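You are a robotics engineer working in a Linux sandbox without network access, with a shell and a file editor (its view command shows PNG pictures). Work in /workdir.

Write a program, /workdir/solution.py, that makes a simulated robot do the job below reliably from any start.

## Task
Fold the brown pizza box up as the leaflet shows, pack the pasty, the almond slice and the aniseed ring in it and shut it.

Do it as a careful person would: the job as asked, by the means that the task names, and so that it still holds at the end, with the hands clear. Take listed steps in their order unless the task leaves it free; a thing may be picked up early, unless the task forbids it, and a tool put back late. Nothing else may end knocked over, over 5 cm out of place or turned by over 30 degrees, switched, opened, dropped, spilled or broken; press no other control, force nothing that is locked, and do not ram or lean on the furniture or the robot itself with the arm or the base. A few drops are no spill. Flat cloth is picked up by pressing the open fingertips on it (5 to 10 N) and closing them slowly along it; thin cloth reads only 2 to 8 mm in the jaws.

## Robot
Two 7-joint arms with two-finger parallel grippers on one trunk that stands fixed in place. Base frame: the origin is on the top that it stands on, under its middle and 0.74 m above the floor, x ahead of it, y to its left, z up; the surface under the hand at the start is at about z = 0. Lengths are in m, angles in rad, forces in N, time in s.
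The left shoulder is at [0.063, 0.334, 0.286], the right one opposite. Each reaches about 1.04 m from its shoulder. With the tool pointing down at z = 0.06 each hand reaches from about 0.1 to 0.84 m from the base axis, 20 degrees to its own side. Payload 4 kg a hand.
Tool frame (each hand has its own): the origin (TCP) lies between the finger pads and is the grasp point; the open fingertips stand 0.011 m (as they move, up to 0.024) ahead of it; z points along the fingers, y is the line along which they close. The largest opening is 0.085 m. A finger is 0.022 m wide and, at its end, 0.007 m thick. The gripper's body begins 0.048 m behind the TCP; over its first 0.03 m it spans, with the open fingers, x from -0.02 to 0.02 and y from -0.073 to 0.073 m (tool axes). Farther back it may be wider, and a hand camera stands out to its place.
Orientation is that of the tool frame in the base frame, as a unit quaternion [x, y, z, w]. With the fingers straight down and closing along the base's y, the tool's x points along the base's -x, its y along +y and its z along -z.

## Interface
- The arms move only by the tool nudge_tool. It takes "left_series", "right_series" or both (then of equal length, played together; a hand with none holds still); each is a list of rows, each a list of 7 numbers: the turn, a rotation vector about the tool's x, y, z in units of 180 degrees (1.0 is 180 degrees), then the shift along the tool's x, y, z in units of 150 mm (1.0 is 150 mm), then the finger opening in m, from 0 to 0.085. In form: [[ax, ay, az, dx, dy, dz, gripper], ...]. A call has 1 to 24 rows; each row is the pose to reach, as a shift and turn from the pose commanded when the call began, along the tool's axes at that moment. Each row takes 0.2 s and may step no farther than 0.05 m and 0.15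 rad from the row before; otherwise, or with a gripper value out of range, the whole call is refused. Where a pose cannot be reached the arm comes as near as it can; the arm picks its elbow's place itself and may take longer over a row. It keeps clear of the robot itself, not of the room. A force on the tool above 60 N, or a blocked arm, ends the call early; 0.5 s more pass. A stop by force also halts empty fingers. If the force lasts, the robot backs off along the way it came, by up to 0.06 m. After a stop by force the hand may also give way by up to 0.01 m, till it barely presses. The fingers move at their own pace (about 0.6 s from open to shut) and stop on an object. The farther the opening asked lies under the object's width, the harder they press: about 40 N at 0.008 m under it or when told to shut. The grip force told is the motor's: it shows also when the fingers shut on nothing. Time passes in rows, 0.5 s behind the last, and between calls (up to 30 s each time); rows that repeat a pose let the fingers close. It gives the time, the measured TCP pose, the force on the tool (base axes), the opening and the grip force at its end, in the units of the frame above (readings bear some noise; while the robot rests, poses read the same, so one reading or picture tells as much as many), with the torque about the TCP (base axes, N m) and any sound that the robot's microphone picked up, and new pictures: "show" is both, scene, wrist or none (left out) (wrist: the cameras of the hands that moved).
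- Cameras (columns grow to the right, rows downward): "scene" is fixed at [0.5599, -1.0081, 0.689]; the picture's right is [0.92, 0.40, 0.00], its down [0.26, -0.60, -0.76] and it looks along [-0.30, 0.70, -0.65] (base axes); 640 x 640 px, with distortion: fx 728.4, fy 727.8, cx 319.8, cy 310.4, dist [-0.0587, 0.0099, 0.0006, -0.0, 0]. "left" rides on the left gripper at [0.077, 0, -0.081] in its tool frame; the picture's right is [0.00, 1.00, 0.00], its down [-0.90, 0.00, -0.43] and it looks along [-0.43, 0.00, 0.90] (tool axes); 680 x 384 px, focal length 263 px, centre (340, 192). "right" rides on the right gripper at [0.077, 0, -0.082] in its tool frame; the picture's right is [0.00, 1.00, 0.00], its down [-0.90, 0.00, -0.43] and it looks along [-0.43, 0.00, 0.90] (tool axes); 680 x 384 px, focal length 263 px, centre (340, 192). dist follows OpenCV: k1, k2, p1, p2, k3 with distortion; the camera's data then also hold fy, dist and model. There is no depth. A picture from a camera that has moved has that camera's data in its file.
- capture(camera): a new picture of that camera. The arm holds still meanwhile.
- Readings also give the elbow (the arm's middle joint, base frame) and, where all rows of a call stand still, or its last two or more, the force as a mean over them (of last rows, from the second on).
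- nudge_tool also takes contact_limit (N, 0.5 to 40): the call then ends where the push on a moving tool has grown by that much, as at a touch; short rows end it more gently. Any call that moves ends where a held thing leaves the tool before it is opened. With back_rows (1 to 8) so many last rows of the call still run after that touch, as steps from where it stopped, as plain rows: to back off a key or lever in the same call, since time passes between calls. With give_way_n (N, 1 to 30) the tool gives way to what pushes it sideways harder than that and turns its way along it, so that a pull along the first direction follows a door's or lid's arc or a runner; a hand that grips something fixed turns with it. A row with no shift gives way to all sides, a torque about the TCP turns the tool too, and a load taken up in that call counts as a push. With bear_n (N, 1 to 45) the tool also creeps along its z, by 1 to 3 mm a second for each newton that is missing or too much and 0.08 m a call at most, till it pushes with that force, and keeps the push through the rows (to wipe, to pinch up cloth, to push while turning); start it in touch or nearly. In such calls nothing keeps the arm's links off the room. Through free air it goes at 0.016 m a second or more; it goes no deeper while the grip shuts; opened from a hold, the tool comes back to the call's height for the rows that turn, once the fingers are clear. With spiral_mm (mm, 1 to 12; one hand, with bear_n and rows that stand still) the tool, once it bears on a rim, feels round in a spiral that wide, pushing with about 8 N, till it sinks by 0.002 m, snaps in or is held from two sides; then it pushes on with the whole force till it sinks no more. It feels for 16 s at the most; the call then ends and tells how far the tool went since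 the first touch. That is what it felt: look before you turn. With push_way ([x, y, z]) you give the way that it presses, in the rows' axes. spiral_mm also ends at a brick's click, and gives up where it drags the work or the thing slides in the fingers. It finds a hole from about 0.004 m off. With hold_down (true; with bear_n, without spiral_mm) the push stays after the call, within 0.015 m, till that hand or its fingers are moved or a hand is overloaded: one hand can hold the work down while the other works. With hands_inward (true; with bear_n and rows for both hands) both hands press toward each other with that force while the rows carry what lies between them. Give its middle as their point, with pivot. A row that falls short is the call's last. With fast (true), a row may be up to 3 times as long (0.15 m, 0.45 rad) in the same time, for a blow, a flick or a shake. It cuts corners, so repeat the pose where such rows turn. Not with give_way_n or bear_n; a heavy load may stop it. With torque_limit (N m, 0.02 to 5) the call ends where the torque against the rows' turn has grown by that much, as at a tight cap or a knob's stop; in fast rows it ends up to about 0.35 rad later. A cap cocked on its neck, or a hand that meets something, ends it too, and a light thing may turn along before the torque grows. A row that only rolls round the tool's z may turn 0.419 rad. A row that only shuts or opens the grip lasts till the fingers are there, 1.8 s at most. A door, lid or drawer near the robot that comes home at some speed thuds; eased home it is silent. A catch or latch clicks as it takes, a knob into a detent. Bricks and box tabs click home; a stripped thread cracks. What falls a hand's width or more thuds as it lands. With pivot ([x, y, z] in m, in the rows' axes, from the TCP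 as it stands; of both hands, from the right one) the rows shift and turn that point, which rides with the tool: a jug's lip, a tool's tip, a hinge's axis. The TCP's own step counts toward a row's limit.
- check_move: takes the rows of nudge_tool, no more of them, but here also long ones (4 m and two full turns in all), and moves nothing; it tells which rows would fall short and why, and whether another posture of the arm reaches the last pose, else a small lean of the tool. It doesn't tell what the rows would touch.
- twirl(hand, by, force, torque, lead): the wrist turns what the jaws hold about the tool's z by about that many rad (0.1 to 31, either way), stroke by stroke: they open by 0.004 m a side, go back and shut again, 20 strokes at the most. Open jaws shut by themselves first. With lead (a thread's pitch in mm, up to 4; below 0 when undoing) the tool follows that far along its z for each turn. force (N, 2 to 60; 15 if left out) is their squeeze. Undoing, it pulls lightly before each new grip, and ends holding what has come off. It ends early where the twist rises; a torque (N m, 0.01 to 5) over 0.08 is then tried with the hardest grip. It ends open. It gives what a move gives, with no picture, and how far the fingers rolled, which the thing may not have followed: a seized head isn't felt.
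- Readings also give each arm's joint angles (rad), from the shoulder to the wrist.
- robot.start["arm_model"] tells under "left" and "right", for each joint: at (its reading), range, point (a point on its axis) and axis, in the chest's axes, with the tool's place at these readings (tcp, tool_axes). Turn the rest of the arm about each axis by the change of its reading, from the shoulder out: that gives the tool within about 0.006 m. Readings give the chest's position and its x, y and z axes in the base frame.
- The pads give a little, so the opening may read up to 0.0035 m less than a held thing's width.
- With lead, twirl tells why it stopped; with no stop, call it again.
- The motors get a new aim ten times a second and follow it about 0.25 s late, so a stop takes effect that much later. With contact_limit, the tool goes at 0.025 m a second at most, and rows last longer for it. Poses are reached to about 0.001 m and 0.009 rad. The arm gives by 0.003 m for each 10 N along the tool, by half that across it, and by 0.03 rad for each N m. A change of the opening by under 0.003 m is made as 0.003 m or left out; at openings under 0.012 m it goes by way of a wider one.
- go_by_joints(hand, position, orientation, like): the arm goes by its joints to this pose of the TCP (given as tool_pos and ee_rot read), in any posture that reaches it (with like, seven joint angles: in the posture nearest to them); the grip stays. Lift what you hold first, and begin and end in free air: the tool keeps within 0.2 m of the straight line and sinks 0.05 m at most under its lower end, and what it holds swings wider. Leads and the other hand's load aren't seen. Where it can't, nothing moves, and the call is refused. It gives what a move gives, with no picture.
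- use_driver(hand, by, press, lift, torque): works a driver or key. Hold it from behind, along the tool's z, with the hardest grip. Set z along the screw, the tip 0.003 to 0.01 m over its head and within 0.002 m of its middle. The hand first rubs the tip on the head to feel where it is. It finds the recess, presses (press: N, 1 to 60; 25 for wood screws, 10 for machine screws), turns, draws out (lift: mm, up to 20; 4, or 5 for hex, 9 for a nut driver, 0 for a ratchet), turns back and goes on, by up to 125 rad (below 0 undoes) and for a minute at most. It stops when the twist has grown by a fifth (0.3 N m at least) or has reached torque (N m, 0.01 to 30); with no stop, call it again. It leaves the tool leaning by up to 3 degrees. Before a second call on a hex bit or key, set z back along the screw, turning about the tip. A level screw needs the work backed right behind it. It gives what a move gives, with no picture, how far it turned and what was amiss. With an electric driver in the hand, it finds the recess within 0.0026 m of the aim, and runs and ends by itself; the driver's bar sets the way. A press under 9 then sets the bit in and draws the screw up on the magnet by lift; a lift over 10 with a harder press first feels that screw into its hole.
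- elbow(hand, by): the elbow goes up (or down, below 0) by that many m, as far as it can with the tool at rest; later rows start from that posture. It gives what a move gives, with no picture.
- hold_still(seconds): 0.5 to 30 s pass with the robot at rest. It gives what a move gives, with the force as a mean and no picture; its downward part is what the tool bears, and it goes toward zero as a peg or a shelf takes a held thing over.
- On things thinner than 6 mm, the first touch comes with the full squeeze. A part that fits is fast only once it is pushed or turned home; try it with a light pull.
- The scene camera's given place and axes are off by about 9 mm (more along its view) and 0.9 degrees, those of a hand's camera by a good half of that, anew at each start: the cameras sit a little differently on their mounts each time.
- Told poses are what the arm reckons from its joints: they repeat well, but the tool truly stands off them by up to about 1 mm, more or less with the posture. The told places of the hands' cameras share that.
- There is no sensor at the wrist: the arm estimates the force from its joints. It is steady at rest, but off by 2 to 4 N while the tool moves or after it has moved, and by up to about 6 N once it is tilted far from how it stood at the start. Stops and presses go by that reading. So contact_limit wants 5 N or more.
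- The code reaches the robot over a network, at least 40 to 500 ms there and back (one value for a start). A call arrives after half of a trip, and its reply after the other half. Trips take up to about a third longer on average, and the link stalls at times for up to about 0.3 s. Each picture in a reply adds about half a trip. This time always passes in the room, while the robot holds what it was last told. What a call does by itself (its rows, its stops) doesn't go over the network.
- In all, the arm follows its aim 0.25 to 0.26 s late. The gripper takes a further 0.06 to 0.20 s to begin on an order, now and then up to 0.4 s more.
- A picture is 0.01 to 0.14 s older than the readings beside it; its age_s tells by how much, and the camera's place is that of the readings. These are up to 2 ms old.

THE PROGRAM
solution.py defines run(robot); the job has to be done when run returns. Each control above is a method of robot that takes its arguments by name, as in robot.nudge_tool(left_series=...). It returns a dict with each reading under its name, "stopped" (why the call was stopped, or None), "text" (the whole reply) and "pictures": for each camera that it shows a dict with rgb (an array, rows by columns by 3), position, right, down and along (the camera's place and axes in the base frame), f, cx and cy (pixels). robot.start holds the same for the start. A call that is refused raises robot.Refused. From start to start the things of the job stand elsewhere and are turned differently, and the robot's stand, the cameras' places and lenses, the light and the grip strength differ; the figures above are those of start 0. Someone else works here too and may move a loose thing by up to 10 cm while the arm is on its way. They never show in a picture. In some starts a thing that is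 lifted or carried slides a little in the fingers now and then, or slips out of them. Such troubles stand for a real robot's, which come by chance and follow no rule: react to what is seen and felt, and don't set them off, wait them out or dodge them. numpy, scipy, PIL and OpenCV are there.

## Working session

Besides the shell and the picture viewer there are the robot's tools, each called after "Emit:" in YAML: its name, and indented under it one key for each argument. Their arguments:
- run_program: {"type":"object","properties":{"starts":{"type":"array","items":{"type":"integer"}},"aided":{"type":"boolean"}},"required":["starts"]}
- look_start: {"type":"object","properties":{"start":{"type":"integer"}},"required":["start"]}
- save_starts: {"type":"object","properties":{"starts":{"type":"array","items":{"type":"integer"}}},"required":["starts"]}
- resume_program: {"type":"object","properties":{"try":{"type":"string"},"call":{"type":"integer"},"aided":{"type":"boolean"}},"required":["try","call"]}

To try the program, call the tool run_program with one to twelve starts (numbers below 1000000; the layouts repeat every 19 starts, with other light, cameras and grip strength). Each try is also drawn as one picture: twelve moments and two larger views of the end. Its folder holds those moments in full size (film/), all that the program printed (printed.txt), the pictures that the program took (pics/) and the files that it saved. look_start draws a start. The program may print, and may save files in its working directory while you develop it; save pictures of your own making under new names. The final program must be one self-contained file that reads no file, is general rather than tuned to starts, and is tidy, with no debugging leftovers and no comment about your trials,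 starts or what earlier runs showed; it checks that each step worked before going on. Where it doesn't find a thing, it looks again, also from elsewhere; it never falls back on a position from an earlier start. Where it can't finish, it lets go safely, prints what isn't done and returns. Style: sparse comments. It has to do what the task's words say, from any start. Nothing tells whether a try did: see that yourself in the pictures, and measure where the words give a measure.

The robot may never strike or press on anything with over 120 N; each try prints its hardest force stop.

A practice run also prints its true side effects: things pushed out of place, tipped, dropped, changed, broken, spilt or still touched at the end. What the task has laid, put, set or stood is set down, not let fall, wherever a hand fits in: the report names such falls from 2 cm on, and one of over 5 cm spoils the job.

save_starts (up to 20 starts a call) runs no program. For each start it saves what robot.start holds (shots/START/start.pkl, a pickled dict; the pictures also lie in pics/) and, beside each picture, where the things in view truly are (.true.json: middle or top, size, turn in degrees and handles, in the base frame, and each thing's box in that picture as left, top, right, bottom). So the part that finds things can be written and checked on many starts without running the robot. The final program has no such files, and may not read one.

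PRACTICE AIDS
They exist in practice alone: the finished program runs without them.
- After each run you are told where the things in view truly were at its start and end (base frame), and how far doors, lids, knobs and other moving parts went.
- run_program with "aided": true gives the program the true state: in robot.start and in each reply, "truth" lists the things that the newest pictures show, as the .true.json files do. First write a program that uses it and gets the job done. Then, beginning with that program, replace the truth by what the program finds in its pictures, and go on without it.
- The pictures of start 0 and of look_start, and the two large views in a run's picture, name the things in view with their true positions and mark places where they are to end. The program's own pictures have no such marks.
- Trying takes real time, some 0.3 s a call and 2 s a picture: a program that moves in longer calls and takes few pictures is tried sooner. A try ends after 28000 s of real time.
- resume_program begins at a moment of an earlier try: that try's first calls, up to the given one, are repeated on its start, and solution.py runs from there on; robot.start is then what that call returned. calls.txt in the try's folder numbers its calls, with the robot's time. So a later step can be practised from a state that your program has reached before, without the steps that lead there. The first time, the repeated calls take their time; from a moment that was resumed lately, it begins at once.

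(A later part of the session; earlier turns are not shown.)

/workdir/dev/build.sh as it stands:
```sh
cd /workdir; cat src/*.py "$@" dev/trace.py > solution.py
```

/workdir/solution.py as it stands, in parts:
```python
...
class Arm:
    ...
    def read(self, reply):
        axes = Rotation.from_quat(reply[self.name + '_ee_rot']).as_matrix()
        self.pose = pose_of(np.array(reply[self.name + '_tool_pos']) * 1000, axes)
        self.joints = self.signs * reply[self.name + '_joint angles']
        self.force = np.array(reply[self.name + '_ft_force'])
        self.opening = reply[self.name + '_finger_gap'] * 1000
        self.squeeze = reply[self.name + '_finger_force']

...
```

```bash
cd /workdir; cat src/50_plan.py
```

```text
# ---------------------------------------------------------------- planning

Part = namedtuple('Part', 'arm ways joints number', defaults=[0])
CHANCE = np.random.default_rng(0)
GRIP_ON_TABLE = 1300  # N mm; a greater twist turns the held box


class Room:
    """The table and what stands on it."""

    def __init__(self, table, board, leaflet):
        self.table, self.board, self.leaflet = table, board, leaflet
        self.edges = spatial.ConvexHull(table).equations
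        heading = leaflet[2] + wrap(cv2.minAreaRect(np.float32(table))[2] - leaflet[2], 45)
        back = max((table @ ray(heading + 90)).max(), leaflet[:2] @ ray(heading + 90) + 96)
        self.wall = Solid(on_table([*(back + 500) * ray(heading + 90), heading]), (3000, 500, 3000))

    @property
    def things(self):
        return [board_solid(self.board), leaflet_solid(self.leaflet), self.wall]

    @property
    def solids(self):
        return self.things + ROBOT_BODY

    def inside(self, points):
        """How far points lie inside the table's edge."""
        return -(points[..., :2] @ self.edges[:, :2].T + self.edges[:, 2]).max(-1)

    def around(self, card, frames, slack=0):
        """The room round points of the card in some frames; where flat, it passes under the robot."""
        return np.minimum(clearance(carried(frames, card), 0, self.things),
                          clearance(carried(frames, card[card[:, 2] > 6]), -slack, ROBOT_BODY))


def key_ways(ways):
    """The few waypoints that span a move."""
    marks = np.array([np.r_[way.at, way.at - HAND * way.pose[:3, 2]] for way in ways])
    keys = [int(marks[:, 2].argmin())]
    while (distance := norm(marks[:, None] - marks[keys]).min(1)).max() > 45:
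        keys.append(int(distance.argmax()))
    return [ways[i] for i in keys]


def move_room(arm, move, frames, room):
    """How many mm an arm has to spare in a move, for each pose of the box."""
    spare = np.full(len(frames), move.merit, np.float32)
    for way in key_ways(move.ways):
        fit = np.flatnonzero(spare > 0)
        if not fit.size:
            break
        joints, left = arm.posture(frames[fit] @ way.pose)
        if way.at[2] < 1:
            left = np.minimum(left, room.inside(carried(frames[fit], way.at[None])[:, 0]) - 8)
        if (near := left > 0).any():
            left[near] = np.minimum(left[near], clearance(*arm.balls(joints[near], way.gap), room.solids))
        spare[fit] = np.minimum(spare[fit], left)
    return spare


def holds_still(ways):
    return ways[-1].force.any()


def hands_apart(step):
    """The room between the hands for each pair of a move and a help."""
    def balls(ways):
        centres, radii = zip(*(hand_balls(way.pose, way.gap) for way in ways))
        return np.array(centres), radii[0]

    if not holds_still(step.helps[0].ways):
        helps = [balls(move.ways) for move in step.helps]
        return np.array([[apart(own, other).min() for other in helps]
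                         for own in (balls(move.ways) for move in step.moves)])
    held = balls([move.ways[-1] for move in step.helps])
    pressed = FLAT_LID if step.helps[0].ways[-1].at[1] > HALF_DEPTH else {}
    raised = [solid for folds in step.stages for solid in box_solids(folds | pressed) if solid.pose[2, 3] > 8]
    free = 3 * clearance(*held, raised) + 6
    pivots = np.array([move.ways[-1].at for move in step.helps])
    twists = [np.max([abs(np.cross(way.at - pivots, way.force)[:, 2]) for way in move.ways], 0) for move in step.moves]
    return np.array([np.min([free, (GRIP_ON_TABLE - twist) / 20,
                             *(apart(held, hand_balls(way.pose, way.gap)) for way in key_ways(move.ways))], 0)
                     for move, twist in zip(step.moves, twists)])


def step_room(step, arms, frames, room):
    """The room for a step by working arm, move, help and pose of the box."""
    edges = np.array([box_edges(folds) for folds in step.stages])
    card = np.float32(2 * room.around(np.vstack(edges[:, edges[..., 2].max(0) > 6]), frames) + 4)
    between = np.float32(hands_apart(step) if step.helps else np.full((len(step.moves), 1), EASY))
    spare = np.zeros((2, *between.shape, len(frames)), np.float32)
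    for i, arm in enumerate(arms):
        moves = np.minimum([move_room(arm, move, frames, room) for move in step.moves], card)
        fit = moves.max(0) > 0
        for j in np.flatnonzero(between.max(0) > 0):
            helps = move_room(arms[1 - i], step.helps[j], frames[fit], room) if step.helps else EASY
            spare[i, :, j][:, fit] = np.minimum(np.minimum(moves[:, fit], helps), between[:, j, None])
    return spare


def trace(arm, ways, frame, solids):
    """An arm's part in a step, its balls along the way, and the room that it truly has."""
    poses = [frame @ way.pose for way in ways]
    passed = arm.follow(arm.posture(poses[0])[0], poses)
    centres, radii = zip(*(arm.balls(joints, way.gap) for joints, way in zip(passed, ways)))
    balls = np.array(centres), radii[0]
    return Part(arm, ways, passed), balls, np.minimum(joint_room(passed), clearance(*balls, solids))


def plan_step(step, arms, frame, room, least):
    """The parts of the arms in a step, or None where it leaves too little room."""
    def travel(arm, moves):
        firsts = frame @ np.array([move.ways[0].pose for move in moves] or [np.eye(4)])
        return abs(arm.posture(firsts)[0] - arm.joints).max(1) * bool(moves)

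    @cache
    def traced(i, helping, k):
        part, *rest = trace(arms[i], (step.helps if helping else step.moves)[k].ways, frame, room.solids)
        return part._replace(number=k), *rest

    spare = step_room(step, arms, frame[None], room)[..., 0]
    cost = 1.5 * np.array([travel(arms[i], step.moves)[:, None] + travel(arms[1 - i], step.helps) for i in (0, 1)])
    best, plan = -np.inf, None
    for i, m, h in sorted(np.argwhere(spare >= least).tolist(), key=lambda at: (cost - spare)[tuple(at)]):
        if spare[i, m, h] - cost[i, m, h] <= best:
            break
        parts, balls, left = zip(*[traced(i, False, m)] + [traced(1 - i, True, h) for _ in step.helps[:1]])
        left = min(spare[i, m, h], *map(min, left))
        if step.helps:
            others = balls[1][0][[0, -1], None] if holds_still(parts[1].ways) else balls[1][0]
            left = min(left, apart(balls[0], (others, balls[1][1])).min() + 3)
        if left >= least - 3 and left - cost[i, m, h] > best:
            best, plan = left - cost[i, m, h], parts
    return plan


def slides_from(place, folds, room):
    """A grid of places, the cost of sliding the box to each, and each one's forerunner."""
    grid = grid_around(place, (420, 750, 96), (15, 15, 6))
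    places = grid.reshape(-1, 3)
    start, points = len(places) // 2, box_edges(folds)
    spare = room.inside(places) - 90
    for some in np.array_split(np.union1d(np.flatnonzero(spare > 0), start), 20):
        spare[some] = np.minimum(spare[some], room.around(points, on_table(places[some]), 5))
    free = spare >= min(3, spare[start])
    toll = 1 + np.maximum(12 - spare, 0) / 2
    number = np.pad(np.where(free, np.arange(len(places)), -1).reshape(grid.shape[:3]), 1, constant_values=-1)
    links = np.hstack([[number.ravel(), np.roll(number, shift, (0, 1, 2)).ravel()]
                       for shift in itertools.product((-1, 0, 1), repeat=3) if shift > (0, 0, 0)])
    a, b = links[:, links.min(0) >= 0]
    lengths = norm((places[a] - places[b]) * [1, 1, 2.5]) * (toll[a] + toll[b]) / 2
    cost, before = sparse.csgraph.dijkstra(sparse.csr_matrix((lengths, (a, b)), (len(places),) * 2),
                                           False, start, True)
    return places, np.where(spare > 5, cost, np.inf), before


def way_to(end, before):
    way = [end]
    while before[way[-1]] >= 0:
        way.append(before[way[-1]])
    return way[::-1]


def plan_hold(places, folds, arms, room):
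    """The hold on a wall that takes the box through most of some places, and through how many."""
    walls = [((side * 86, y), 90) for side, name in SIDES.items() for y in (0, 50, -50) if folds[name + ' side'] > 75]
    walls += [((x, -88), 0) for x in (0, 45, -45) if folds['inner wall'] > 75]
    grips = [Move(grip_wall(at, down(side + flip) @ turn(Y, lean)), EASY - abs(lean) / 5)
             for at, side in walls for flip in (0, 180) for lean in (0, 20, -20, 35, -35)]
    raised = [solid for solid in box_solids(folds) if solid.pose[2, 3] > 45]
    frames, options = on_table(places), []
    for arm, grip in itertools.product(arms, grips):
        if all(clearance(*hand_balls(way.pose, way.gap), raised) > 8 for way in grip.ways):
            spare = np.minimum.accumulate(move_room(arm, grip, frames, room))
            options += [(int((spare > 4).sum()), spare[spare > 4][-1], arm, grip)] if spare[1] > 4 else []
    best = 1, np.inf, None
    for count, spare, arm, grip in sorted(options, key=lambda option: option[:2], reverse=True)[:12]:
        above, grasp = grip.ways
        ways = [moved(above, frames[0]), *(moved(grasp, frame) for frame in frames[:count])]
        part, _, left = trace(arm, ways, np.eye(4), room.solids)
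        count = int((np.minimum.accumulate(left) > 2).sum()) - 1
        spare = min(spare, left[:count + 1].min(initial=EASY)) - abs(part.joints[0] - arm.joints).max()
        best = max(best, (count, spare, part), key=lambda option: option[:2])
    return best[2], best[0]


def plan_slide(merit, suits, place, folds, arms, room):
    """The way to a place of great merit that suits and that the hands can take the box to, or None."""
    def can_slide(way):
        part, count = plan_hold(way, folds, arms, room)
        return part and (count == len(way) or can_slide(way[count - 1:]))

    places, cost, before = slides_from(place, folds, room)
    picks = np.argsort(CHANCE.random(len(cost)) * (60 + cost) ** 1.5)[:min(1500, np.isfinite(cost).sum())]
    worth = merit(places[picks]) - cost[picks] / 80
    for end in picks[np.argsort(-worth)[:min(40, np.isfinite(worth).sum())]]:
        way = places[way_to(end, before)]
        if len(way) > 1 and suits(places[end]) and can_slide(way):
            return way
    return None


def room_ahead(groups, folds, arms, room, least, places):
    """The merit of places, by how many of the next steps have room there and how much."""
    done, tightest = np.zeros(len(places)), np.full(len(places), float(EASY))
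    alive = np.arange(len(places))
    for group in groups:
        if not alive.size:
            break
        whole = np.ones(len(alive), bool)
        for make in group:
            step = make(folds)
            folds = step.stages[-1]
            spare = step_room(step, arms, on_table(places[alive]), room).max((0, 1, 2))
            fit = spare >= least
            done[alive[fit]] += 1
            tightest[alive[fit]] = np.minimum(tightest[alive], spare)[fit]
            whole &= fit
        alive = alive[whole]
    return np.where(done > 0, tightest + 4 * done, -np.inf)


def finger_prints(gap, thickness):
    """Points round the two fingers."""
    return np.vstack([rectangle(11, thickness / 2, 9, 5) + side * (gap + thickness) / 2 * Y for side in (-1, 1)])


def room_beside(points, foods):
    """How far the nearest of some points is from the pastries at their places."""
    least = np.full(points.shape[:-2], np.inf)
    for food, place in foods.items():
        edges = spatial.ConvexHull(carried(on_table(place), food.outline(0))[:, :2]).equations
        least = np.minimum(least, (points[..., :2] @ edges[:, :2].T + edges[:, 2]).max(-1).min(-1))
    return least


def free_slot(food, angle, packed):
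    """Where in the box the hand has room to lay a pastry down, as near to its own spot as can be."""
    spots = grid_around((0, 4, 0), (60, 60, 90), (3, 3, 90)).reshape(-1, 3)
    points = carried(on_table(spots), np.vstack([
        *(food.outline(0) @ turn(Z, angle + flip) for flip in (0, 180)), finger_prints(food.width(angle) + 8, 12)]))
    spare = np.minimum(room_beside(points, packed), 79 - abs(points[..., :2] - (0, 4)).max((1, 2)))
    crosswise = np.where(spots[:, 2], food.width(angle + 90) + 5, food.width(angle))
    return spots[(40 * np.minimum(spare, 3) - norm(spots[:, :2] - food.slot) - crosswise).argmax()]


def grips_on(food, loose):
    """The roomiest turns and openings with which the fingertips fit round a pastry."""
    others = {other: place for other, place in loose.items() if other != food}
    for extra in (28, 20, 14, 10, 7):
        gaps = {angle: food.width(angle) + extra for angle in food.turns}
        if grips := [(angle, gap) for angle, gap in gaps.items() if gap <= 85 and extra / 3 < room_beside(
                carried(on_table(loose[food] + (0, 0, angle)), finger_prints(gap, 7)), others)]:
            return grips
    return []


def plan_carry(food, loose, level, packed, box, arms, solids):
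    """An arm's way down to a pastry, low over the box's wall and down to a free spot, or None."""
    def in_box(spot):
        return np.r_[(on_table(box) @ [*spot[:2], 0, 1])[:2], box[2] + spot[2]]

    moves = []
    for angle, gap in grips_on(food, loose):
        start, end = loose[food] + (0, 0, angle), in_box(free_slot(food, angle, packed))
        vias = [in_box((*via, 0)) for via in ((0, -60), (170, -40), (-170, -40), (0, -190), (240, 60), (-240, 60))]
        twists = [wrap(end[2] - start[2] + flip) for flip in (0, 180)]
        moves += [Move(carry_food(start, via, end, twist, lean, level, food.width(angle), gap),
                       EASY - abs(lean) / 2 - abs(twist) / 60 - norm(np.array([start, end])[:, :2] - via[:2]).sum() / 150)
                  for lean in (0, 12, -12, 24, -24) for via in vias for twist in twists]
    if not moves:
        return None
    spare, load = [], clearance(np.array([[[way.at] for way in move.ways] for move in moves]),
                                norm(food.outline(0)).max(), solids)
    for arm in arms:
        joints, left = arm.posture(np.array([[way.pose for way in move.ways] for move in moves]))
        left = np.min([left, load, clearance(*arm.balls(joints, food.width(0)), solids)], 0).min(1)
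        spare.append(np.minimum(left, [max(4, move.merit) for move in moves]))
    for i, m in sorted(np.argwhere(np.array(spare) > 2).tolist(), key=lambda at: -spare[at[0]][at[1]]):
        part, _, left = trace(arms[i], moves[m].ways, np.eye(4), solids)
        if left.min() > 2:
            return part
    return None


def standing(arm, joints, gap):
    return Part(arm, [Way(arm.links(joints)[2], gap)], joints[None])


def rest_room(arm, parts, solids):
    """The room that an arm has at each of its rests while the other plays its parts."""
    balls = arm.balls(arm.rests, 85)
    return np.min([np.minimum(3 * clearance(*balls, solids), 50),
                   *(apart(balls, part.arm.balls(joints, 85)) for part in parts for joints in part.joints)], 0)


def plan_rest(arm, parts, solids):
    """Where an arm can wait, out of the way of what the other does."""
    free = rest_room(arm, [standing(part.arm, part.arm.joints, 85) for part in parts], solids) > 15
    return standing(arm, arm.rests[(rest_room(arm, parts, solids) + free).argmax()], arm.gap)


def plan_route(arm, goal, gap, solids, other):
    """Joint targets that take an arm to a posture through free air, or None."""
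    def room_at(joints):
        balls = arm.balls(joints, gap)
        return np.stack([clearance(*balls, solids), apart(balls, other)], -1)

    if room_at(goal)[1] < -4:
        return None
    ends = np.array([arm.joints, goal])
    lifted = np.vstack([arm.posture(shifted(arm.links(ends)[2], rise * Z), ends)[0] for rise in (60, 140, 260)])
    mixed = ends[0] + CHANCE.random((120, 7)) * (ends[1] - ends[0]) + CHANCE.normal(
        [0, -0.25, 0, 0, 0, 0, 0], [0.3, 0.25, 0, 0.35, 0.1, 0.4, 0.1], (120, 7))
    nodes = np.vstack([lifted, arm.rests, mixed])
    nodes = np.vstack([ends, nodes[np.minimum(joint_room(nodes), room_at(nodes).min(1)) > 15]])
    needed = np.minimum(room_at(nodes) - 2, 15)
    spans = abs(nodes[:, None] - nodes).max(-1) + 0.5
    while len(way := way_to(1, sparse.csgraph.dijkstra(spans, False, 0, True)[1])) > 1:
        for a, b in zip(way, way[1:]):
            if (room_at(np.linspace(nodes[a], nodes[b], int(25 * spans[a, b]))) < needed[[a, b]].min(0)).any():
                spans[a, b] = spans[b, a] = 0
                break
        else:
            return nodes[way[1:]]
    return None
```

```bash
cd /workdir; OMP_NUM_THREADS=1 timeout 570 python dev/dry.py 14; cat /tmp/dry10.txt; sh dev/build.sh; python -c "import ast;ast.parse(open('solution.py').read())"
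```

```text
14 [ 269. -413.   25.] trsL ->[ 254. -413.   73.] tlsR rbeL lbeR rfeL lfeR tfwR tfwR tthR ->[ 314. -458.   13.] ottL tbwL tlbL trwR itfL ->[ 314. -473.    1.] tlwL tbwL8 pas alm ani ->[ 344. -383.  -77.] itbR tlsR 118s
10 [169.  58. -14.] trsR8 ->[154.  88.  16.] tlsR rbeL lbeR rfeL ->[274. 178. -14.] lfeR tfwR tfwR tthR ottL tbwL tlbL trwL itfL ->[259. 238. -32.] tlwL tbwL8 ->[199. -92.  16.] pas alm ani ->[199. -77. -14.] itbR tlsL 144s
```

Emit:
run_program:
  starts: [17,2,7,9,10,14,15,18,19,20,22,23]
  aided: true

```text
start 17: the program ran to its end; ended at 1229 s after 550 calls; force stops 0; side effects: pasty was let fall 5 cm into its place; picture: runs/055_start17/film.png
truly, at the start (base frame, m): brown pizza box middle [0.06, -0.16, 0.002], turned -5.0 degrees; pasty middle [0.356, -0.493, 0.023], turned 82.0 degrees; brown pizza box inside top [0.06, -0.158, 0.003], turned -5.0 degrees; almond slice middle [0.273, -0.482, 0.023], turned 82.0 degrees; aniseed ring middle [0.189, -0.471, 0.022], turned 82.0 degrees; brown pizza box leaflet middle [0.412, -0.047, 0.133], turned -89.0 degrees; baking board middle [0.273, -0.482, 0.006], turned 82.0 degrees; brown pizza box right back ear middle [0.174, -0.059, 0.002], turned to 0.0 degrees (shut 90.0, open 0.0)
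truly, at the end (base frame, m): brown pizza box middle [0.255, 0.307, 0.002], turned -35.0 degrees; pasty middle [0.208, -0.04, 0.011], turned 28.0 degrees; brown pizza box inside top [0.256, 0.308, 0.003], turned -35.0 degrees; almond slice middle [0.273, -0.482, 0.023], turned 82.0 degrees; aniseed ring middle [0.189, -0.471, 0.022], turned 82.0 degrees; brown pizza box leaflet middle [0.414, -0.022, 0.133], turned -81.0 degrees; brown pizza box lid flap middle [0.335, 0.422, 0.2], turned to 95.1 degrees (shut 90.0, open 0.0); brown pizza box wall top middle [0.204, 0.234, 0.04], turned to 85.2 degrees (shut 90.0, open 0.0); brown pizza box right lid wing middle [0.402, 0.358, 0.119], turned to 46.9 degrees (shut 90.0, open 0.0); baking board middle [0.273, -0.482, 0.006], turned 82.0 degrees; brown pizza box right side middle [0.326, 0.257, 0.021], turned to 89.6 degrees (shut 90.0, open 0.0); brown pizza box front wall middle [0.202, 0.231, 0.021], turned to 89.2 degrees (shut 90.0, open 0.0); brown pizza box inner wall middle [0.206, 0.237, 0.021], turned to 93.7 degrees (shut 90.0, open 0.0); brown pizza box lid middle [0.332, 0.419, 0.114], turned to 30.0 degrees (shut 90.0, open 0.0); brown pizza box right back ear middle [0.359, 0.344, 0.021], turned to 85.7 degrees (shut 90.0, open 0.0); brown pizza box left lid wing middle [0.251, 0.463, 0.119], turned to 48.1 degrees (shut 90.0, open 0.0)
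truly, parts that move: brown pizza box right back ear turns from 90 (shut) to 0 (open) degrees: 0 at the start, -69.7 to 143.9 on the way, 85.7 at the end; brown pizza box right lid wing turns from 90 (shut) to 0 (open) degrees: 0 at the start, 0 to 93.4 on the way, 46.9 at the end; brown pizza box lid flap turns from 90 (shut) to 0 (open) degrees: 0 at the start, -1.3 to 167.1 on the way, 95.1 at the end; brown pizza box lid turns from 90 (shut) to 0 (open) degrees: 0 at the start, -0.3 to 76.7 on the way, 30 at the end; brown pizza box back wall turns from 90 (shut) to 0 (open) degrees: -0 at the start, -0.4 to 90.7 on the way, 47.4 at the end; brown pizza box left back ear turns from 90 (shut) to 0 (open) degrees: 0 at the start, -68.9 to 147.8 on the way, 86.4 at the end; brown pizza box left lid wing turns from 90 (shut) to 0 (open) degrees: 0 at the start, 0 to 94.9 on the way, 48.1 at the end; brown pizza box left side turns from 90 (shut) to 0 (open) degrees: 0 at the start, 0 to 157.6 on the way, 90.3 at the end
Stopped: a pastry is not in sight. Not done: pack the pastries, shut the box.

start 2: the program ran to its end; ended at 1031 s after 470 calls; force stops 0; side effects: none; picture: runs/055_start2/film.png
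truly, at the start (base frame, m): brown pizza box middle [0.301, -0.355, 0.002], turned 60.0 degrees; pasty middle [0.693, -0.457, 0.023], turned 125.0 degrees; brown pizza box inside top [0.3, -0.354, 0.003], turned 60.0 degrees; almond slice middle [0.624, -0.505, 0.023], turned 125.0 degrees; aniseed ring middle [0.555, -0.553, 0.022], turned 125.0 degrees; brown pizza box leaflet middle [0.495, -0.156, 0.133], turned -54.0 degrees; brown pizza box left front ear middle [0.346, -0.502, 0.002], turned to 0.0 degrees (shut 90.0, open 0.0); brown pizza box inner wall middle [0.436, -0.432, 0.002], turned to 0.0 degrees (shut 90.0, open 0.0); brown pizza box wall top middle [0.417, -0.421, 0.002], turned to 0.0 degrees (shut 90.0, open 0.0); brown pizza box front wall middle [0.397, -0.41, 0.002], turned to -0.0 degrees (shut 90.0, open 0.0); brown pizza box right back ear middle [0.258, -0.209, 0.002], turned to 0.0 degrees (shut 90.0, open 0.0); baking board middle [0.624, -0.505, 0.006], turned 125.0 degrees; brown pizza box right side middle [0.354, -0.263, 0.002], turned to 0.0 degrees (shut 90.0, open 0.0); brown pizza box right lid wing middle [0.159, -0.162, 0.002], turned to 0.0 degrees (shut 90.0, open 0.0); brown pizza box left side middle [0.249, -0.447, 0.002], turned to 0.0 degrees (shut 90.0, open 0.0); brown pizza box right front ear middle [0.45, -0.319, 0.002], turned to 0.0 degrees (shut 90.0, open 0.0)
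truly, at the end (base frame, m): brown pizza box inside top [0.362, -0.408, 0.003], turned -66.0 degrees; brown pizza box wall top middle [0.279, -0.444, 0.04], turned to 87.8 degrees (shut 90.0, open 0.0); brown pizza box lid middle [0.364, -0.406, 0.037], turned to 90.9 degrees (shut 90.0, open 0.0); brown pizza box right lid wing middle [0.395, -0.483, 0.023], turned to 86.9 degrees (shut 90.0, open 0.0); brown pizza box right side middle [0.395, -0.488, 0.021], turned to 89.4 degrees (shut 90.0, open 0.0); brown pizza box inner wall middle [0.282, -0.442, 0.021], turned to 91.1 degrees (shut 90.0, open 0.0); brown pizza box lid flap middle [0.286, -0.44, 0.02], turned to 94.0 degrees (shut 90.0, open 0.0); brown pizza box front wall middle [0.276, -0.445, 0.021], turned to 89.2 degrees (shut 90.0, open 0.0); brown pizza box back wall middle [0.444, -0.371, 0.021], turned to 90.7 degrees (shut 90.0, open 0.0); brown pizza box left side middle [0.325, -0.329, 0.021], turned to 89.4 degrees (shut 90.0, open 0.0); brown pizza box leaflet middle [0.495, -0.156, 0.133], turned -54.0 degrees
truly, parts that move: brown pizza box left front ear turns from 90 (shut) to 0 (open) degrees: 0 at the start, -70.1 to 146.9 on the way, 89.5 at the end; brown pizza box inner wall turns from 90 (shut) to 0 (open) degrees: 0 at the start, 0 to 108.5 on the way, 91.1 at the end; brown pizza box wall top turns from 90 (shut) to 0 (open) degrees: 0 at the start, 0 to 91.3 on the way, 87.8 at the end; brown pizza box front wall turns from 90 (shut) to 0 (open) degrees: -0 at the start, -0 to 90.7 on the way, 89.2 at the end; brown pizza box right back ear turns from 90 (shut) to 0 (open) degrees: 0 at the start, -72.4 to 146 on the way, 89 at the end; brown pizza box right side turns from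 90 (shut) to 0 (open) degrees: 0 at the start, 0 to 158.7 on the way, 89.4 at the end; brown pizza box right lid wing turns from 90 (shut) to 0 (open) degrees: 0 at the start, 0 to 102.4 on the way, 86.9 at the end; brown pizza box left side turns from 90 (shut) to 0 (open) degrees: 0 at the start, 0 to 157.9 on the way, 89.4 at the end

start 7: the program ran to its end; ended at 1293 s after 551 calls; force stops 0; side effects: none; picture: runs/055_start7/film.png
truly, at the start (base frame, m): brown pizza box middle [0.275, -0.311, 0.002], turned 42.0 degrees; pasty middle [0.37, -0.621, 0.023], turned -44.0 degrees; brown pizza box inside top [0.274, -0.31, 0.003], turned 42.0 degrees; almond slice middle [0.428, -0.561, 0.023], turned -44.0 degrees; aniseed ring middle [0.488, -0.5, 0.022], turned -44.0 degrees; brown pizza box leaflet middle [0.46, -0.114, 0.133], turned -61.0 degrees; baking board middle [0.428, -0.561, 0.006], turned -44.0 degrees; brown pizza box inner wall middle [0.379, -0.426, 0.002], turned to 0.0 degrees (shut 90.0, open 0.0); brown pizza box wall top middle [0.364, -0.41, 0.002], turned to 0.0 degrees (shut 90.0, open 0.0); brown pizza box left front ear middle [0.272, -0.465, 0.002], turned to 0.0 degrees (shut 90.0, open 0.0); brown pizza box front wall middle [0.349, -0.393, 0.002], turned to -0.0 degrees (shut 90.0, open 0.0); brown pizza box right side middle [0.353, -0.24, 0.002], turned to 0.0 degrees (shut 90.0, open 0.0); brown pizza box right back ear middle [0.279, -0.159, 0.002], turned to 0.0 degrees (shut 90.0, open 0.0); brown pizza box right front ear middle [0.428, -0.323, 0.002], turned to 0.0 degrees (shut 90.0, open 0.0); brown pizza box left side middle [0.197, -0.383, 0.002], turned to 0.0 degrees (shut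 90.0, open 0.0); brown pizza box right lid wing middle [0.199, -0.085, 0.002], turned to 0.0 degrees (shut 90.0, open 0.0)
truly, at the end (base frame, m): brown pizza box middle [0.377, -0.387, 0.002], turned -52.0 degrees; brown pizza box inside top [0.378, -0.386, 0.003], turned -52.0 degrees; brown pizza box wall top middle [0.307, -0.441, 0.04], turned to 91.2 degrees (shut 90.0, open 0.0); brown pizza box front wall middle [0.304, -0.443, 0.021], turned to 89.2 degrees (shut 90.0, open 0.0); brown pizza box inner wall middle [0.31, -0.439, 0.021], turned to 87.8 degrees (shut 90.0, open 0.0); brown pizza box lid flap middle [0.313, -0.436, 0.02], turned to 93.3 degrees (shut 90.0, open 0.0); brown pizza box lid middle [0.38, -0.385, 0.037], turned to 91.0 degrees (shut 90.0, open 0.0); brown pizza box right lid wing middle [0.429, -0.452, 0.023], turned to 86.9 degrees (shut 90.0, open 0.0); brown pizza box right side middle [0.43, -0.456, 0.021], turned to 89.2 degrees (shut 90.0, open 0.0); baking board middle [0.428, -0.561, 0.006], turned -44.0 degrees; brown pizza box leaflet middle [0.46, -0.114, 0.133], turned -61.0 degrees; brown pizza box left side middle [0.324, -0.319, 0.021], turned to 89.2 degrees (shut 90.0, open 0.0); brown pizza box back wall middle [0.449, -0.332, 0.021], turned to 90.6 degrees (shut 90.0, open 0.0)
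truly, parts that move: brown pizza box inner wall turns from 90 (shut) to 0 (open) degrees: 0 at the start, 0 to 108.5 on the way, 87.8 at the end; brown pizza box wall top turns from 90 (shut) to 0 (open) degrees: 0 at the start, 0 to 91.4 on the way, 91.2 at the end; brown pizza box left front ear turns from 90 (shut) to 0 (open) degrees: 0 at the start, -72 to 143.9 on the way, 89.5 at the end; brown pizza box front wall turns from 90 (shut) to 0 (open) degrees: -0 at the start, -0 to 90.7 on the way, 89.2 at the end; brown pizza box right side turns from 90 (shut) to 0 (open) degrees: 0 at the start, 0 to 154.5 on the way, 89.2 at the end; brown pizza box right back ear turns from 90 (shut) to 0 (open) degrees: 0 at the start, -58.7 to 146 on the way, 85.9 at the end; brown pizza box right front ear turns from 90 (shut) to 0 (open) degrees: 0 at the start, -58.7 to 146.4 on the way, 89.5 at the end; brown pizza box left side turns from 90 (shut) to 0 (open) degrees: 0 at the start, 0 to 158.6 on the way, 89.2 at the end
Stopped: could not press the lid shut. Not done: shut the box.

start 9: the program ran to its end; ended at 1094 s after 473 calls; force stops 0; side effects: none; picture: runs/055_start9/film.png
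truly, at the start (base frame, m): brown pizza box middle [0.176, -0.214, 0.002], turned 34.0 degrees; pasty middle [0.452, -0.436, 0.023], turned 148.0 degrees; brown pizza box inside top [0.175, -0.213, 0.003], turned 34.0 degrees; almond slice middle [0.408, -0.507, 0.023], turned 148.0 degrees; aniseed ring middle [0.362, -0.579, 0.022], turned 148.0 degrees; brown pizza box leaflet middle [0.482, -0.092, 0.133], turned -45.0 degrees; baking board middle [0.408, -0.507, 0.006], turned 148.0 degrees; brown pizza box inner wall middle [0.262, -0.343, 0.002], turned to 0.0 degrees (shut 90.0, open 0.0); brown pizza box wall top middle [0.25, -0.325, 0.002], turned to 0.0 degrees (shut 90.0, open 0.0); brown pizza box right side middle [0.263, -0.155, 0.002], turned to 0.0 degrees (shut 90.0, open 0.0); brown pizza box right front ear middle [0.325, -0.248, 0.002], turned to 0.0 degrees (shut 90.0, open 0.0); brown pizza box front wall middle [0.237, -0.306, 0.002], turned to -0.0 degrees (shut 90.0, open 0.0); brown pizza box right back ear middle [0.202, -0.064, 0.002], turned to 0.0 degrees (shut 90.0, open 0.0)
truly, at the end (base frame, m): brown pizza box inside top [0.342, -0.303, 0.003], turned -50.0 degrees; brown pizza box wall top middle [0.273, -0.361, 0.04], turned to 85.8 degrees (shut 90.0, open 0.0); brown pizza box right side middle [0.397, -0.37, 0.021], turned to 89.5 degrees (shut 90.0, open 0.0); brown pizza box right lid wing middle [0.396, -0.366, 0.022], turned to 87.0 degrees (shut 90.0, open 0.0); baking board middle [0.408, -0.507, 0.006], turned 148.0 degrees; brown pizza box lid middle [0.344, -0.301, 0.036], turned to 91.6 degrees (shut 90.0, open 0.0); brown pizza box inner wall middle [0.276, -0.359, 0.021], turned to 93.1 degrees (shut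 90.0, open 0.0); brown pizza box front wall middle [0.271, -0.363, 0.021], turned to 89.2 degrees (shut 90.0, open 0.0); brown pizza box lid flap middle [0.28, -0.356, 0.018], turned to 95.0 degrees (shut 90.0, open 0.0); brown pizza box leaflet middle [0.482, -0.092, 0.133], turned -45.0 degrees; brown pizza box back wall middle [0.411, -0.245, 0.021], turned to 90.6 degrees (shut 90.0, open 0.0); brown pizza box left side middle [0.285, -0.238, 0.021], turned to 89.7 degrees (shut 90.0, open 0.0)
truly, parts that move: brown pizza box inner wall turns from 90 (shut) to 0 (open) degrees: 0 at the start, 0 to 108.8 on the way, 93.1 at the end; brown pizza box wall top turns from 90 (shut) to 0 (open) degrees: 0 at the start, 0 to 87.4 on the way, 85.8 at the end; brown pizza box right side turns from 90 (shut) to 0 (open) degrees: 0 at the start, 0 to 158.2 on the way, 89.5 at the end; brown pizza box right front ear turns from 90 (shut) to 0 (open) degrees: 0 at the start, -71 to 144.2 on the way, 89.5 at the end; brown pizza box front wall turns from 90 (shut) to 0 (open) degrees: -0 at the start, -0 to 90.7 on the way, 89.2 at the end; brown pizza box right back ear turns from 90 (shut) to 0 (open) degrees: 0 at the start, -71 to 144.9 on the way, 89 at the end; brown pizza box right lid wing turns from 90 (shut) to 0 (open) degrees: 0 at the start, 0 to 101.1 on the way, 87 at the end; brown pizza box left front ear turns from 90 (shut) to 0 (open) degrees: 0 at the start, -72.7 to 146.5 on the way, 89.5 at the end

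start 10: the program ran to its end; ended at 897 s after 430 calls; force stops 0; side effects: none; picture: runs/055_start10/film.png
truly, at the start (base frame, m): brown pizza box middle [0.169, 0.058, 0.002], turned -14.0 degrees; pasty middle [0.374, -0.266, 0.023], turned 99.0 degrees; brown pizza box inside top [0.169, 0.06, 0.003], turned -14.0 degrees; almond slice middle [0.292, -0.278, 0.023], turned 99.0 degrees; aniseed ring middle [0.208, -0.291, 0.022], turned 99.0 degrees; brown pizza box leaflet middle [0.454, 0.055, 0.133], turned -103.0 degrees; brown pizza box right side middle [0.271, 0.032, 0.002], turned to 0.0 degrees (shut 90.0, open 0.0); brown pizza box right back ear middle [0.298, 0.139, 0.002], turned to 0.0 degrees (shut 90.0, open 0.0); brown pizza box right front ear middle [0.243, -0.076, 0.002], turned to 0.0 degrees (shut 90.0, open 0.0)
truly, at the end (base frame, m): brown pizza box middle [0.253, 0.301, 0.002], turned -17.0 degrees; pasty middle [0.374, -0.266, 0.023], turned 99.0 degrees; brown pizza box inside top [0.253, 0.302, 0.003], turned -17.0 degrees; almond slice middle [0.292, -0.278, 0.023], turned 99.0 degrees; aniseed ring middle [0.208, -0.291, 0.022], turned 99.0 degrees; brown pizza box leaflet middle [0.454, 0.055, 0.133], turned -103.0 degrees; brown pizza box wall top middle [0.227, 0.216, 0.039], turned to 94.2 degrees (shut 90.0, open 0.0); brown pizza box front wall middle [0.226, 0.212, 0.021], turned to 89.2 degrees (shut 90.0, open 0.0); brown pizza box inner wall middle [0.228, 0.219, 0.02], turned to 84.8 degrees (shut 90.0, open 0.0); brown pizza box right side middle [0.336, 0.276, 0.021], turned to 89.8 degrees (shut 90.0, open 0.0); brown pizza box right back ear middle [0.341, 0.369, 0.02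], turned to 82.6 degrees (shut 90.0, open 0.0); baking board middle [0.292, -0.278, 0.006], turned 99.0 degrees; brown pizza box left side middle [0.17, 0.325, 0.021], turned to 90.0 degrees (shut 90.0, open 0.0)
truly, parts that move: brown pizza box right side turns from 90 (shut) to 0 (open) degrees: 0 at the start, 0 to 155.7 on the way, 89.8 at the end; brown pizza box right back ear turns from 90 (shut) to 0 (open) degrees: 0 at the start, -62.4 to 144.3 on the way, 82.6 at the end; brown pizza box right front ear turns from 90 (shut) to 0 (open) degrees: 0 at the start, -62.5 to 145.8 on the way, 89.5 at the end; brown pizza box right lid wing turns from 90 (shut) to 0 (open) degrees: 0 at the start, 0 to 0.4 on the way, 0.3 at the end; brown pizza box back wall turns from 90 (shut) to 0 (open) degrees: -0 at the start, -0.2 to 34.3 on the way, 5.8 at the end; brown pizza box lid turns from 90 (shut) to 0 (open) degrees: 0 at the start, -0.3 to 78.5 on the way, 11.8 at the end; brown pizza box left back ear turns from 90 (shut) to 0 (open) degrees: 0 at the start, -62.7 to 145 on the way, 83.5 at the end; brown pizza box lid flap turns from 90 (shut) to 0 (open) degrees: 0 at the start, -0.4 to 1.4 on the way, 0.7 at the end
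Stopped: could not crease the left wing. Not done: fold the box, pack the pastries, shut the box.

start 14: the program ran to its end; ended at 1010 s after 459 calls; force stops 0; side effects: none; picture: runs/055_start14/film.png
truly, at the start (base frame, m): brown pizza box middle [0.269, -0.413, 0.002], turned 25.0 degrees; pasty middle [0.454, -0.612, 0.023], turned -34.0 degrees; brown pizza box inside top [0.269, -0.411, 0.003], turned 25.0 degrees; almond slice middle [0.501, -0.543, 0.023], turned -34.0 degrees; aniseed ring middle [0.548, -0.472, 0.022], turned -34.0 degrees; brown pizza box leaflet middle [0.518, -0.118, 0.133], turned -34.0 degrees; brown pizza box wall top middle [0.326, -0.533, 0.002], turned to 0.0 degrees (shut 90.0, open 0.0); brown pizza box inner wall middle [0.335, -0.553, 0.002], turned to 0.0 degrees (shut 90.0, open 0.0); brown pizza box front wall middle [0.316, -0.513, 0.002], turned to -0.0 degrees (shut 90.0, open 0.0); brown pizza box right front ear middle [0.412, -0.469, 0.002], turned to 0.0 degrees (shut 90.0, open 0.0); brown pizza box right lid wing middle [0.264, -0.173, 0.002], turned to 0.0 degrees (shut 90.0, open 0.0); baking board middle [0.501, -0.543, 0.006], turned -34.0 degrees; brown pizza box left front ear middle [0.221, -0.559, 0.002], turned to 0.0 degrees (shut 90.0, open 0.0); brown pizza box right side middle [0.365, -0.368, 0.002], turned to 0.0 degrees (shut 90.0, open 0.0); brown pizza box right back ear middle [0.318, -0.268, 0.002], turned to 0.0 degrees (shut 90.0, open 0.0); brown pizza box left side middle [0.174, -0.458, 0.002], turned to 0.0 degrees (shut 90.0, open 0.0)
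truly, at the end (base frame, m): brown pizza box middle [0.359, -0.341, 0.002], turned -54.0 degrees; brown pizza box inside top [0.36, -0.34, 0.003], turned -54.0 degrees; brown pizza box wall top middle [0.287, -0.392, 0.04], turned to 86.7 degrees (shut 90.0, open 0.0); brown pizza box right lid wing middle [0.409, -0.406, 0.023], turned to 86.9 degrees (shut 90.0, open 0.0); brown pizza box right side middle [0.41, -0.411, 0.021], turned to 89.2 degrees (shut 90.0, open 0.0); brown pizza box inner wall middle [0.29, -0.39, 0.021], turned to 92.2 degrees (shut 90.0, open 0.0); brown pizza box front wall middle [0.284, -0.394, 0.021], turned to 89.2 degrees (shut 90.0, open 0.0); brown pizza box lid middle [0.363, -0.338, 0.037], turned to 90.8 degrees (shut 90.0, open 0.0); baking board middle [0.501, -0.543, 0.006], turned -34.0 degrees; brown pizza box back wall middle [0.433, -0.287, 0.021], turned to 90.6 degrees (shut 90.0, open 0.0); brown pizza box left side middle [0.308, -0.27, 0.021], turned to 89.3 degrees (shut 90.0, open 0.0); brown pizza box leaflet middle [0.518, -0.118, 0.133], turned -34.0 degrees
truly, parts that move: brown pizza box wall top turns from 90 (shut) to 0 (open) degrees: 0 at the start, 0 to 90.3 on the way, 86.7 at the end; brown pizza box inner wall turns from 90 (shut) to 0 (open) degrees: 0 at the start, 0 to 108.8 on the way, 92.2 at the end; brown pizza box front wall turns from 90 (shut) to 0 (open) degrees: -0 at the start, -0 to 90.7 on the way, 89.2 at the end; brown pizza box right front ear turns from 90 (shut) to 0 (open) degrees: 0 at the start, -73.1 to 143.4 on the way, 89.5 at the end; brown pizza box right lid wing turns from 90 (shut) to 0 (open) degrees: 0 at the start, 0 to 100.2 on the way, 86.9 at the end; brown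 pizza box left front ear turns from 90 (shut) to 0 (open) degrees: 0 at the start, -69.2 to 145.2 on the way, 89.5 at the end; brown pizza box right side turns from 90 (shut) to 0 (open) degrees: 0 at the start, 0 to 158.9 on the way, 89.2 at the end; brown pizza box right back ear turns from 90 (shut) to 0 (open) degrees: 0 at the start, -73 to 145.2 on the way, 89.1 at the end

start 15: the program ran to its end; ended at 1384 s after 557 calls; force stops 0; side effects: none; picture: runs/055_start15/film.png
truly, at the start (base frame, m): brown pizza box middle [0.306, -0.419, 0.002], turned 51.0 degrees; pasty middle [0.618, -0.518, 0.023], turned 135.0 degrees; brown pizza box inside top [0.305, -0.418, 0.003], turned 51.0 degrees; almond slice middle [0.56, -0.578, 0.023], turned 135.0 degrees; aniseed ring middle [0.5, -0.638, 0.022], turned 135.0 degrees; brown pizza box leaflet middle [0.468, -0.113, 0.133], turned -52.0 degrees; baking board middle [0.56, -0.578, 0.006], turned 135.0 degrees; brown pizza box inner wall middle [0.427, -0.516, 0.002], turned to 0.0 degrees (shut 90.0, open 0.0); brown pizza box left front ear middle [0.327, -0.571, 0.002], turned to 0.0 degrees (shut 90.0, open 0.0); brown pizza box wall top middle [0.41, -0.502, 0.002], turned to 0.0 degrees (shut 90.0, open 0.0); brown pizza box front wall middle [0.393, -0.489, 0.002], turned to -0.0 degrees (shut 90.0, open 0.0); brown pizza box right lid wing middle [0.195, -0.207, 0.002], turned to 0.0 degrees (shut 90.0, open 0.0); brown pizza box right back ear middle [0.286, -0.268, 0.002], turned to 0.0 degrees (shut 90.0, open 0.0); brown pizza box right front ear middle [0.459, -0.407, 0.002], turned to 0.0 degrees (shut 90.0, open 0.0); brown pizza box left side middle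 [0.24, -0.502, 0.002], turned to 0.0 degrees (shut 90.0, open 0.0); brown pizza box right side middle [0.372, -0.337, 0.002], turned to 0.0 degrees (shut 90.0, open 0.0)
truly, at the end (base frame, m): brown pizza box inside top [0.355, -0.419, 0.003], turned -68.0 degrees; brown pizza box wall top middle [0.271, -0.452, 0.04], turned to 86.7 degrees (shut 90.0, open 0.0); brown pizza box lid middle [0.358, -0.418, 0.037], turned to 90.9 degrees (shut 90.0, open 0.0); brown pizza box right lid wing middle [0.386, -0.495, 0.023], turned to 86.9 degrees (shut 90.0, open 0.0); brown pizza box right side middle [0.385, -0.5, 0.021], turned to 89.5 degrees (shut 90.0, open 0.0); brown pizza box inner wall middle [0.275, -0.451, 0.021], turned to 92.2 degrees (shut 90.0, open 0.0); brown pizza box front wall middle [0.268, -0.453, 0.021], turned to 89.2 degrees (shut 90.0, open 0.0); brown pizza box leaflet middle [0.468, -0.113, 0.133], turned -52.0 degrees; brown pizza box back wall middle [0.438, -0.386, 0.021], turned to 90.7 degrees (shut 90.0, open 0.0); brown pizza box left side middle [0.321, -0.339, 0.021], turned to 89.2 degrees (shut 90.0, open 0.0); baking board middle [0.56, -0.578, 0.006], turned 135.0 degrees
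truly, parts that move: brown pizza box inner wall turns from 90 (shut) to 0 (open) degrees: 0 at the start, 0 to 108.7 on the way, 92.2 at the end; brown pizza box left front ear turns from 90 (shut) to 0 (open) degrees: 0 at the start, -65.2 to 145.1 on the way, 89.5 at the end; brown pizza box wall top turns from 90 (shut) to 0 (open) degrees: 0 at the start, 0 to 89.7 on the way, 86.7 at the end; brown pizza box front wall turns from 90 (shut) to 0 (open) degrees: -0 at the start, -0 to 90.7 on the way, 89.2 at the end; brown pizza box right lid wing turns from 90 (shut) to 0 (open) degrees: 0 at the start, 0 to 100.8 on the way, 86.9 at the end; brown pizza box right back ear turns from 90 (shut) to 0 (open) degrees: 0 at the start, -71.3 to 145.7 on the way, 89.1 at the end; brown pizza box right front ear turns from 90 (shut) to 0 (open) degrees: 0 at the start, -71.3 to 146.8 on the way, 89.5 at the end; brown pizza box left side turns from 90 (shut) to 0 (open) degrees: 0 at the start, 0 to 156.5 on the way, 89.2 at the end

start 18: the program ran to its end; ended at 1170 s after 471 calls; force stops 0; side effects: none; picture: runs/055_start18/film.png
truly, at the start (base frame, m): brown pizza box middle [0.278, -0.421, 0.002], turned 44.0 degrees; pasty middle [0.636, -0.512, 0.023], turned 115.0 degrees; brown pizza box inside top [0.276, -0.42, 0.003], turned 44.0 degrees; almond slice middle [0.56, -0.547, 0.023], turned 115.0 degrees; aniseed ring middle [0.482, -0.582, 0.022], turned 115.0 degrees; brown pizza box leaflet middle [0.444, -0.128, 0.133], turned -59.0 degrees; brown pizza box inner wall middle [0.385, -0.533, 0.002], turned to 0.0 degrees (shut 90.0, open 0.0); brown pizza box wall top middle [0.369, -0.517, 0.002], turned to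 0.0 degrees (shut 90.0, open 0.0); baking board middle [0.56, -0.547, 0.006], turned 115.0 degrees; brown pizza box front wall middle [0.354, -0.501, 0.002], turned to -0.0 degrees (shut 90.0, open 0.0); brown pizza box right front ear middle [0.431, -0.429, 0.002], turned to 0.0 degrees (shut 90.0, open 0.0); brown pizza box left front ear middle [0.278, -0.574, 0.002], turned to 0.0 degrees (shut 90.0, open 0.0); brown pizza box right side middle [0.354, -0.348, 0.002], turned to 0.0 degrees (shut 90.0, open 0.0); brown pizza box left side middle [0.201, -0.494, 0.002], turned to 0.0 degrees (shut 90.0, open 0.0); brown pizza box right back ear middle [0.278, -0.269, 0.002], turned to 0.0 degrees (shut 90.0, open 0.0); brown pizza box right lid wing middle [0.197, -0.196, 0.002], turned to 0.0 degrees (shut 90.0, open 0.0)
truly, at the end (base frame, m): brown pizza box middle [0.295, -0.391, 0.002], turned 65.0 degrees; brown pizza box inside top [0.294, -0.39, 0.003], turned 65.0 degrees; brown pizza box wall top middle [0.375, -0.429, 0.04], turned to 87.2 degrees (shut 90.0, open 0.0); brown pizza box lid middle [0.291, -0.389, 0.037], turned to 90.8 degrees (shut 90.0, open 0.0); brown pizza box left lid wing middle [0.258, -0.465, 0.023], turned to 87.0 degrees (shut 90.0, open 0.0); brown pizza box front wall middle [0.378, -0.43, 0.021], turned to 89.2 degrees (shut 90.0, open 0.0); brown pizza box lid flap middle [0.368, -0.425, 0.021], turned to 94.9 degrees (shut 90.0, open 0.0); brown pizza box left side middle [0.259, -0.47, 0.021], turned to 89.9 degrees (shut 90.0, open 0.0); brown pizza box leaflet middle [0.444, -0.128, 0.133], turned -59.0 degrees; brown pizza box right side middle [0.332, -0.313, 0.021], turned to 89.7 degrees (shut 90.0, open 0.0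); brown pizza box back wall middle [0.212, -0.352, 0.021], turned to 90.6 degrees (shut 90.0, open 0.0); baking board middle [0.56, -0.547, 0.006], turned 115.0 degrees
truly, parts that move: brown pizza box inner wall turns from 90 (shut) to 0 (open) degrees: 0 at the start, 0 to 109 on the way, 91.8 at the end; brown pizza box wall top turns from 90 (shut) to 0 (open) degrees: 0 at the start, 0 to 89.2 on the way, 87.2 at the end; brown pizza box front wall turns from 90 (shut) to 0 (open) degrees: -0 at the start, -0 to 90.8 on the way, 89.2 at the end; brown pizza box right front ear turns from 90 (shut) to 0 (open) degrees: 0 at the start, -70.8 to 146.5 on the way, 89.5 at the end; brown pizza box left front ear turns from 90 (shut) to 0 (open) degrees: 0 at the start, -60.9 to 143.6 on the way, 89.5 at the end; brown pizza box right side turns from 90 (shut) to 0 (open) degrees: 0 at the start, 0 to 158.2 on the way, 89.7 at the end; brown pizza box left side turns from 90 (shut) to 0 (open) degrees: 0 at the start, 0 to 155.1 on the way, 89.9 at the end; brown pizza box right back ear turns from 90 (shut) to 0 (open) degrees: 0 at the start, -70.8 to 147.7 on the way, 89.9 at the end

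start 19: the program ran to its end; ended at 991 s after 500 calls; force stops 0; side effects: none; picture: runs/055_start19/film.png
truly, at the start (base frame, m): brown pizza box middle [0.263, -0.376, 0.002], turned 23.0 degrees; pasty middle [0.459, -0.542, 0.023], turned -28.0 degrees; brown pizza box inside top [0.262, -0.375, 0.003], turned 23.0 degrees; almond slice middle [0.499, -0.469, 0.023], turned -28.0 degrees; aniseed ring middle [0.539, -0.394, 0.022], turned -28.0 degrees; brown pizza box leaflet middle [0.42, -0.046, 0.133], turned -32.0 degrees; baking board middle [0.499, -0.469, 0.006], turned -28.0 degrees; brown pizza box right front ear middle [0.404, -0.438, 0.002], turned to 0.0 degrees (shut 90.0, open 0.0); brown pizza box inner wall middle [0.324, -0.519, 0.002], turned to 0.0 degrees (shut 90.0, open 0.0); brown pizza box wall top middle [0.315, -0.499, 0.002], turned to 0.0 degrees (shut 90.0, open 0.0); brown pizza box front wall middle [0.306, -0.478, 0.002], turned to -0.0 degrees (shut 90.0, open 0.0); brown pizza box right side middle [0.36, -0.335, 0.002], turned to 0.0 degrees (shut 90.0, open 0.0); brown pizza box left front ear middle [0.21, -0.52, 0.002], turned to 0.0 degrees (shut 90.0, open 0.0); brown pizza box left side middle [0.166, -0.418, 0.002], turned to 0.0 degrees (shut 90.0, open 0.0); brown pizza box right back ear middle [0.316, -0.234, 0.002], turned to 0.0 degrees (shut 90.0, open 0.0); brown pizza box back wall middle [0.219, -0.274, 0.002], turned to -0.0 degrees (shut 90.0, open 0.0)
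truly, at the end (base frame, m): brown pizza box middle [0.367, -0.367, 0.002], turned -31.0 degrees; brown pizza box inside top [0.368, -0.365, 0.003], turned -31.0 degrees; brown pizza box wall top middle [0.321, -0.443, 0.04], turned to 90.7 degrees (shut 90.0, open 0.0); brown pizza box lid middle [0.369, -0.363, 0.037], turned to 90.8 degrees (shut 90.0, open 0.0); brown pizza box front wall middle [0.32, -0.446, 0.021], turned to 89.2 degrees (shut 90.0, open 0.0); brown pizza box inner wall middle [0.323, -0.439, 0.021], turned to 88.2 degrees (shut 90.0, open 0.0); brown pizza box lid flap middle [0.326, -0.436, 0.021], turned to 93.6 degrees (shut 90.0, open 0.0); brown pizza box leaflet middle [0.42, -0.046, 0.133], turned -32.0 degrees; brown pizza box right lid wing middle [0.439, -0.408, 0.023], turned to 86.8 degrees (shut 90.0, open 0.0); brown pizza box right side middle [0.441, -0.411, 0.021], turned to 89.0 degrees (shut 90.0, open 0.0); brown pizza box left side middle [0.293, -0.322, 0.021], turned to 89.4 degrees (shut 90.0, open 0.0); baking board middle [0.499, -0.469, 0.006], turned -28.0 degrees; brown pizza box back wall middle [0.414, -0.288, 0.021], turned to 90.7 degrees (shut 90.0, open 0.0)
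truly, parts that move: brown pizza box right front ear turns from 90 (shut) to 0 (open) degrees: 0 at the start, -51.1 to 143.5 on the way, 89.5 at the end; brown pizza box inner wall turns from 90 (shut) to 0 (open) degrees: 0 at the start, 0 to 108.9 on the way, 88.2 at the end; brown pizza box wall top turns from 90 (shut) to 0 (open) degrees: 0 at the start, 0 to 92.7 on the way, 90.7 at the end; brown pizza box front wall turns from 90 (shut) to 0 (open) degrees: -0 at the start, -0 to 90.8 on the way, 89.2 at the end; brown pizza box right side turns from 90 (shut) to 0 (open) degrees: 0 at the start, 0 to 152.3 on the way, 89 at the end; brown pizza box left front ear turns from 90 (shut) to 0 (open) degrees: 0 at the start, -66.4 to 144.9 on the way, 89.5 at the end; brown pizza box left side turns from 90 (shut) to 0 (open) degrees: 0 at the start, 0 to 156.8 on the way, 89.4 at the end; brown pizza box right back ear turns from 90 (shut) to 0 (open) degrees: 0 at the start, -51.1 to 145.3 on the way, 85.2 at the end

start 20: the program ran to its end; ended at 911 s after 454 calls; force stops 0; side effects: none; picture: runs/055_start20/film.png
truly, at the start (base frame, m): brown pizza box middle [0.345, -0.419, 0.002], turned 17.0 degrees; pasty middle [0.609, -0.513, 0.023], turned 137.0 degrees; brown pizza box inside top [0.344, -0.417, 0.003], turned 17.0 degrees; almond slice middle [0.553, -0.574, 0.023], turned 137.0 degrees; aniseed ring middle [0.495, -0.637, 0.022], turned 137.0 degrees; brown pizza box leaflet middle [0.563, -0.186, 0.133], turned -50.0 degrees; brown pizza box front wall middle [0.377, -0.525, 0.002], turned to -0.0 degrees (shut 90.0, open 0.0); brown pizza box wall top middle [0.384, -0.546, 0.002], turned to 0.0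 degrees (shut 90.0, open 0.0); brown pizza box inner wall middle [0.391, -0.567, 0.002], turned to 0.0 degrees (shut 90.0, open 0.0); brown pizza box right front ear middle [0.478, -0.494, 0.002], turned to 0.0 degrees (shut 90.0, open 0.0); brown pizza box right lid wing middle [0.372, -0.181, 0.002], turned to 0.0 degrees (shut 90.0, open 0.0); brown pizza box left front ear middle [0.277, -0.557, 0.002], turned to 0.0 degrees (shut 90.0, open 0.0); brown pizza box right side middle [0.446, -0.387, 0.002], turned to 0.0 degrees (shut 90.0, open 0.0); brown pizza box left side middle [0.244, -0.45, 0.002], turned to 0.0 degrees (shut 90.0, open 0.0); baking board middle [0.553, -0.574, 0.006], turned 137.0 degrees; brown pizza box right back ear middle [0.413, -0.283, 0.002], turned to 0.0 degrees (shut 90.0, open 0.0)
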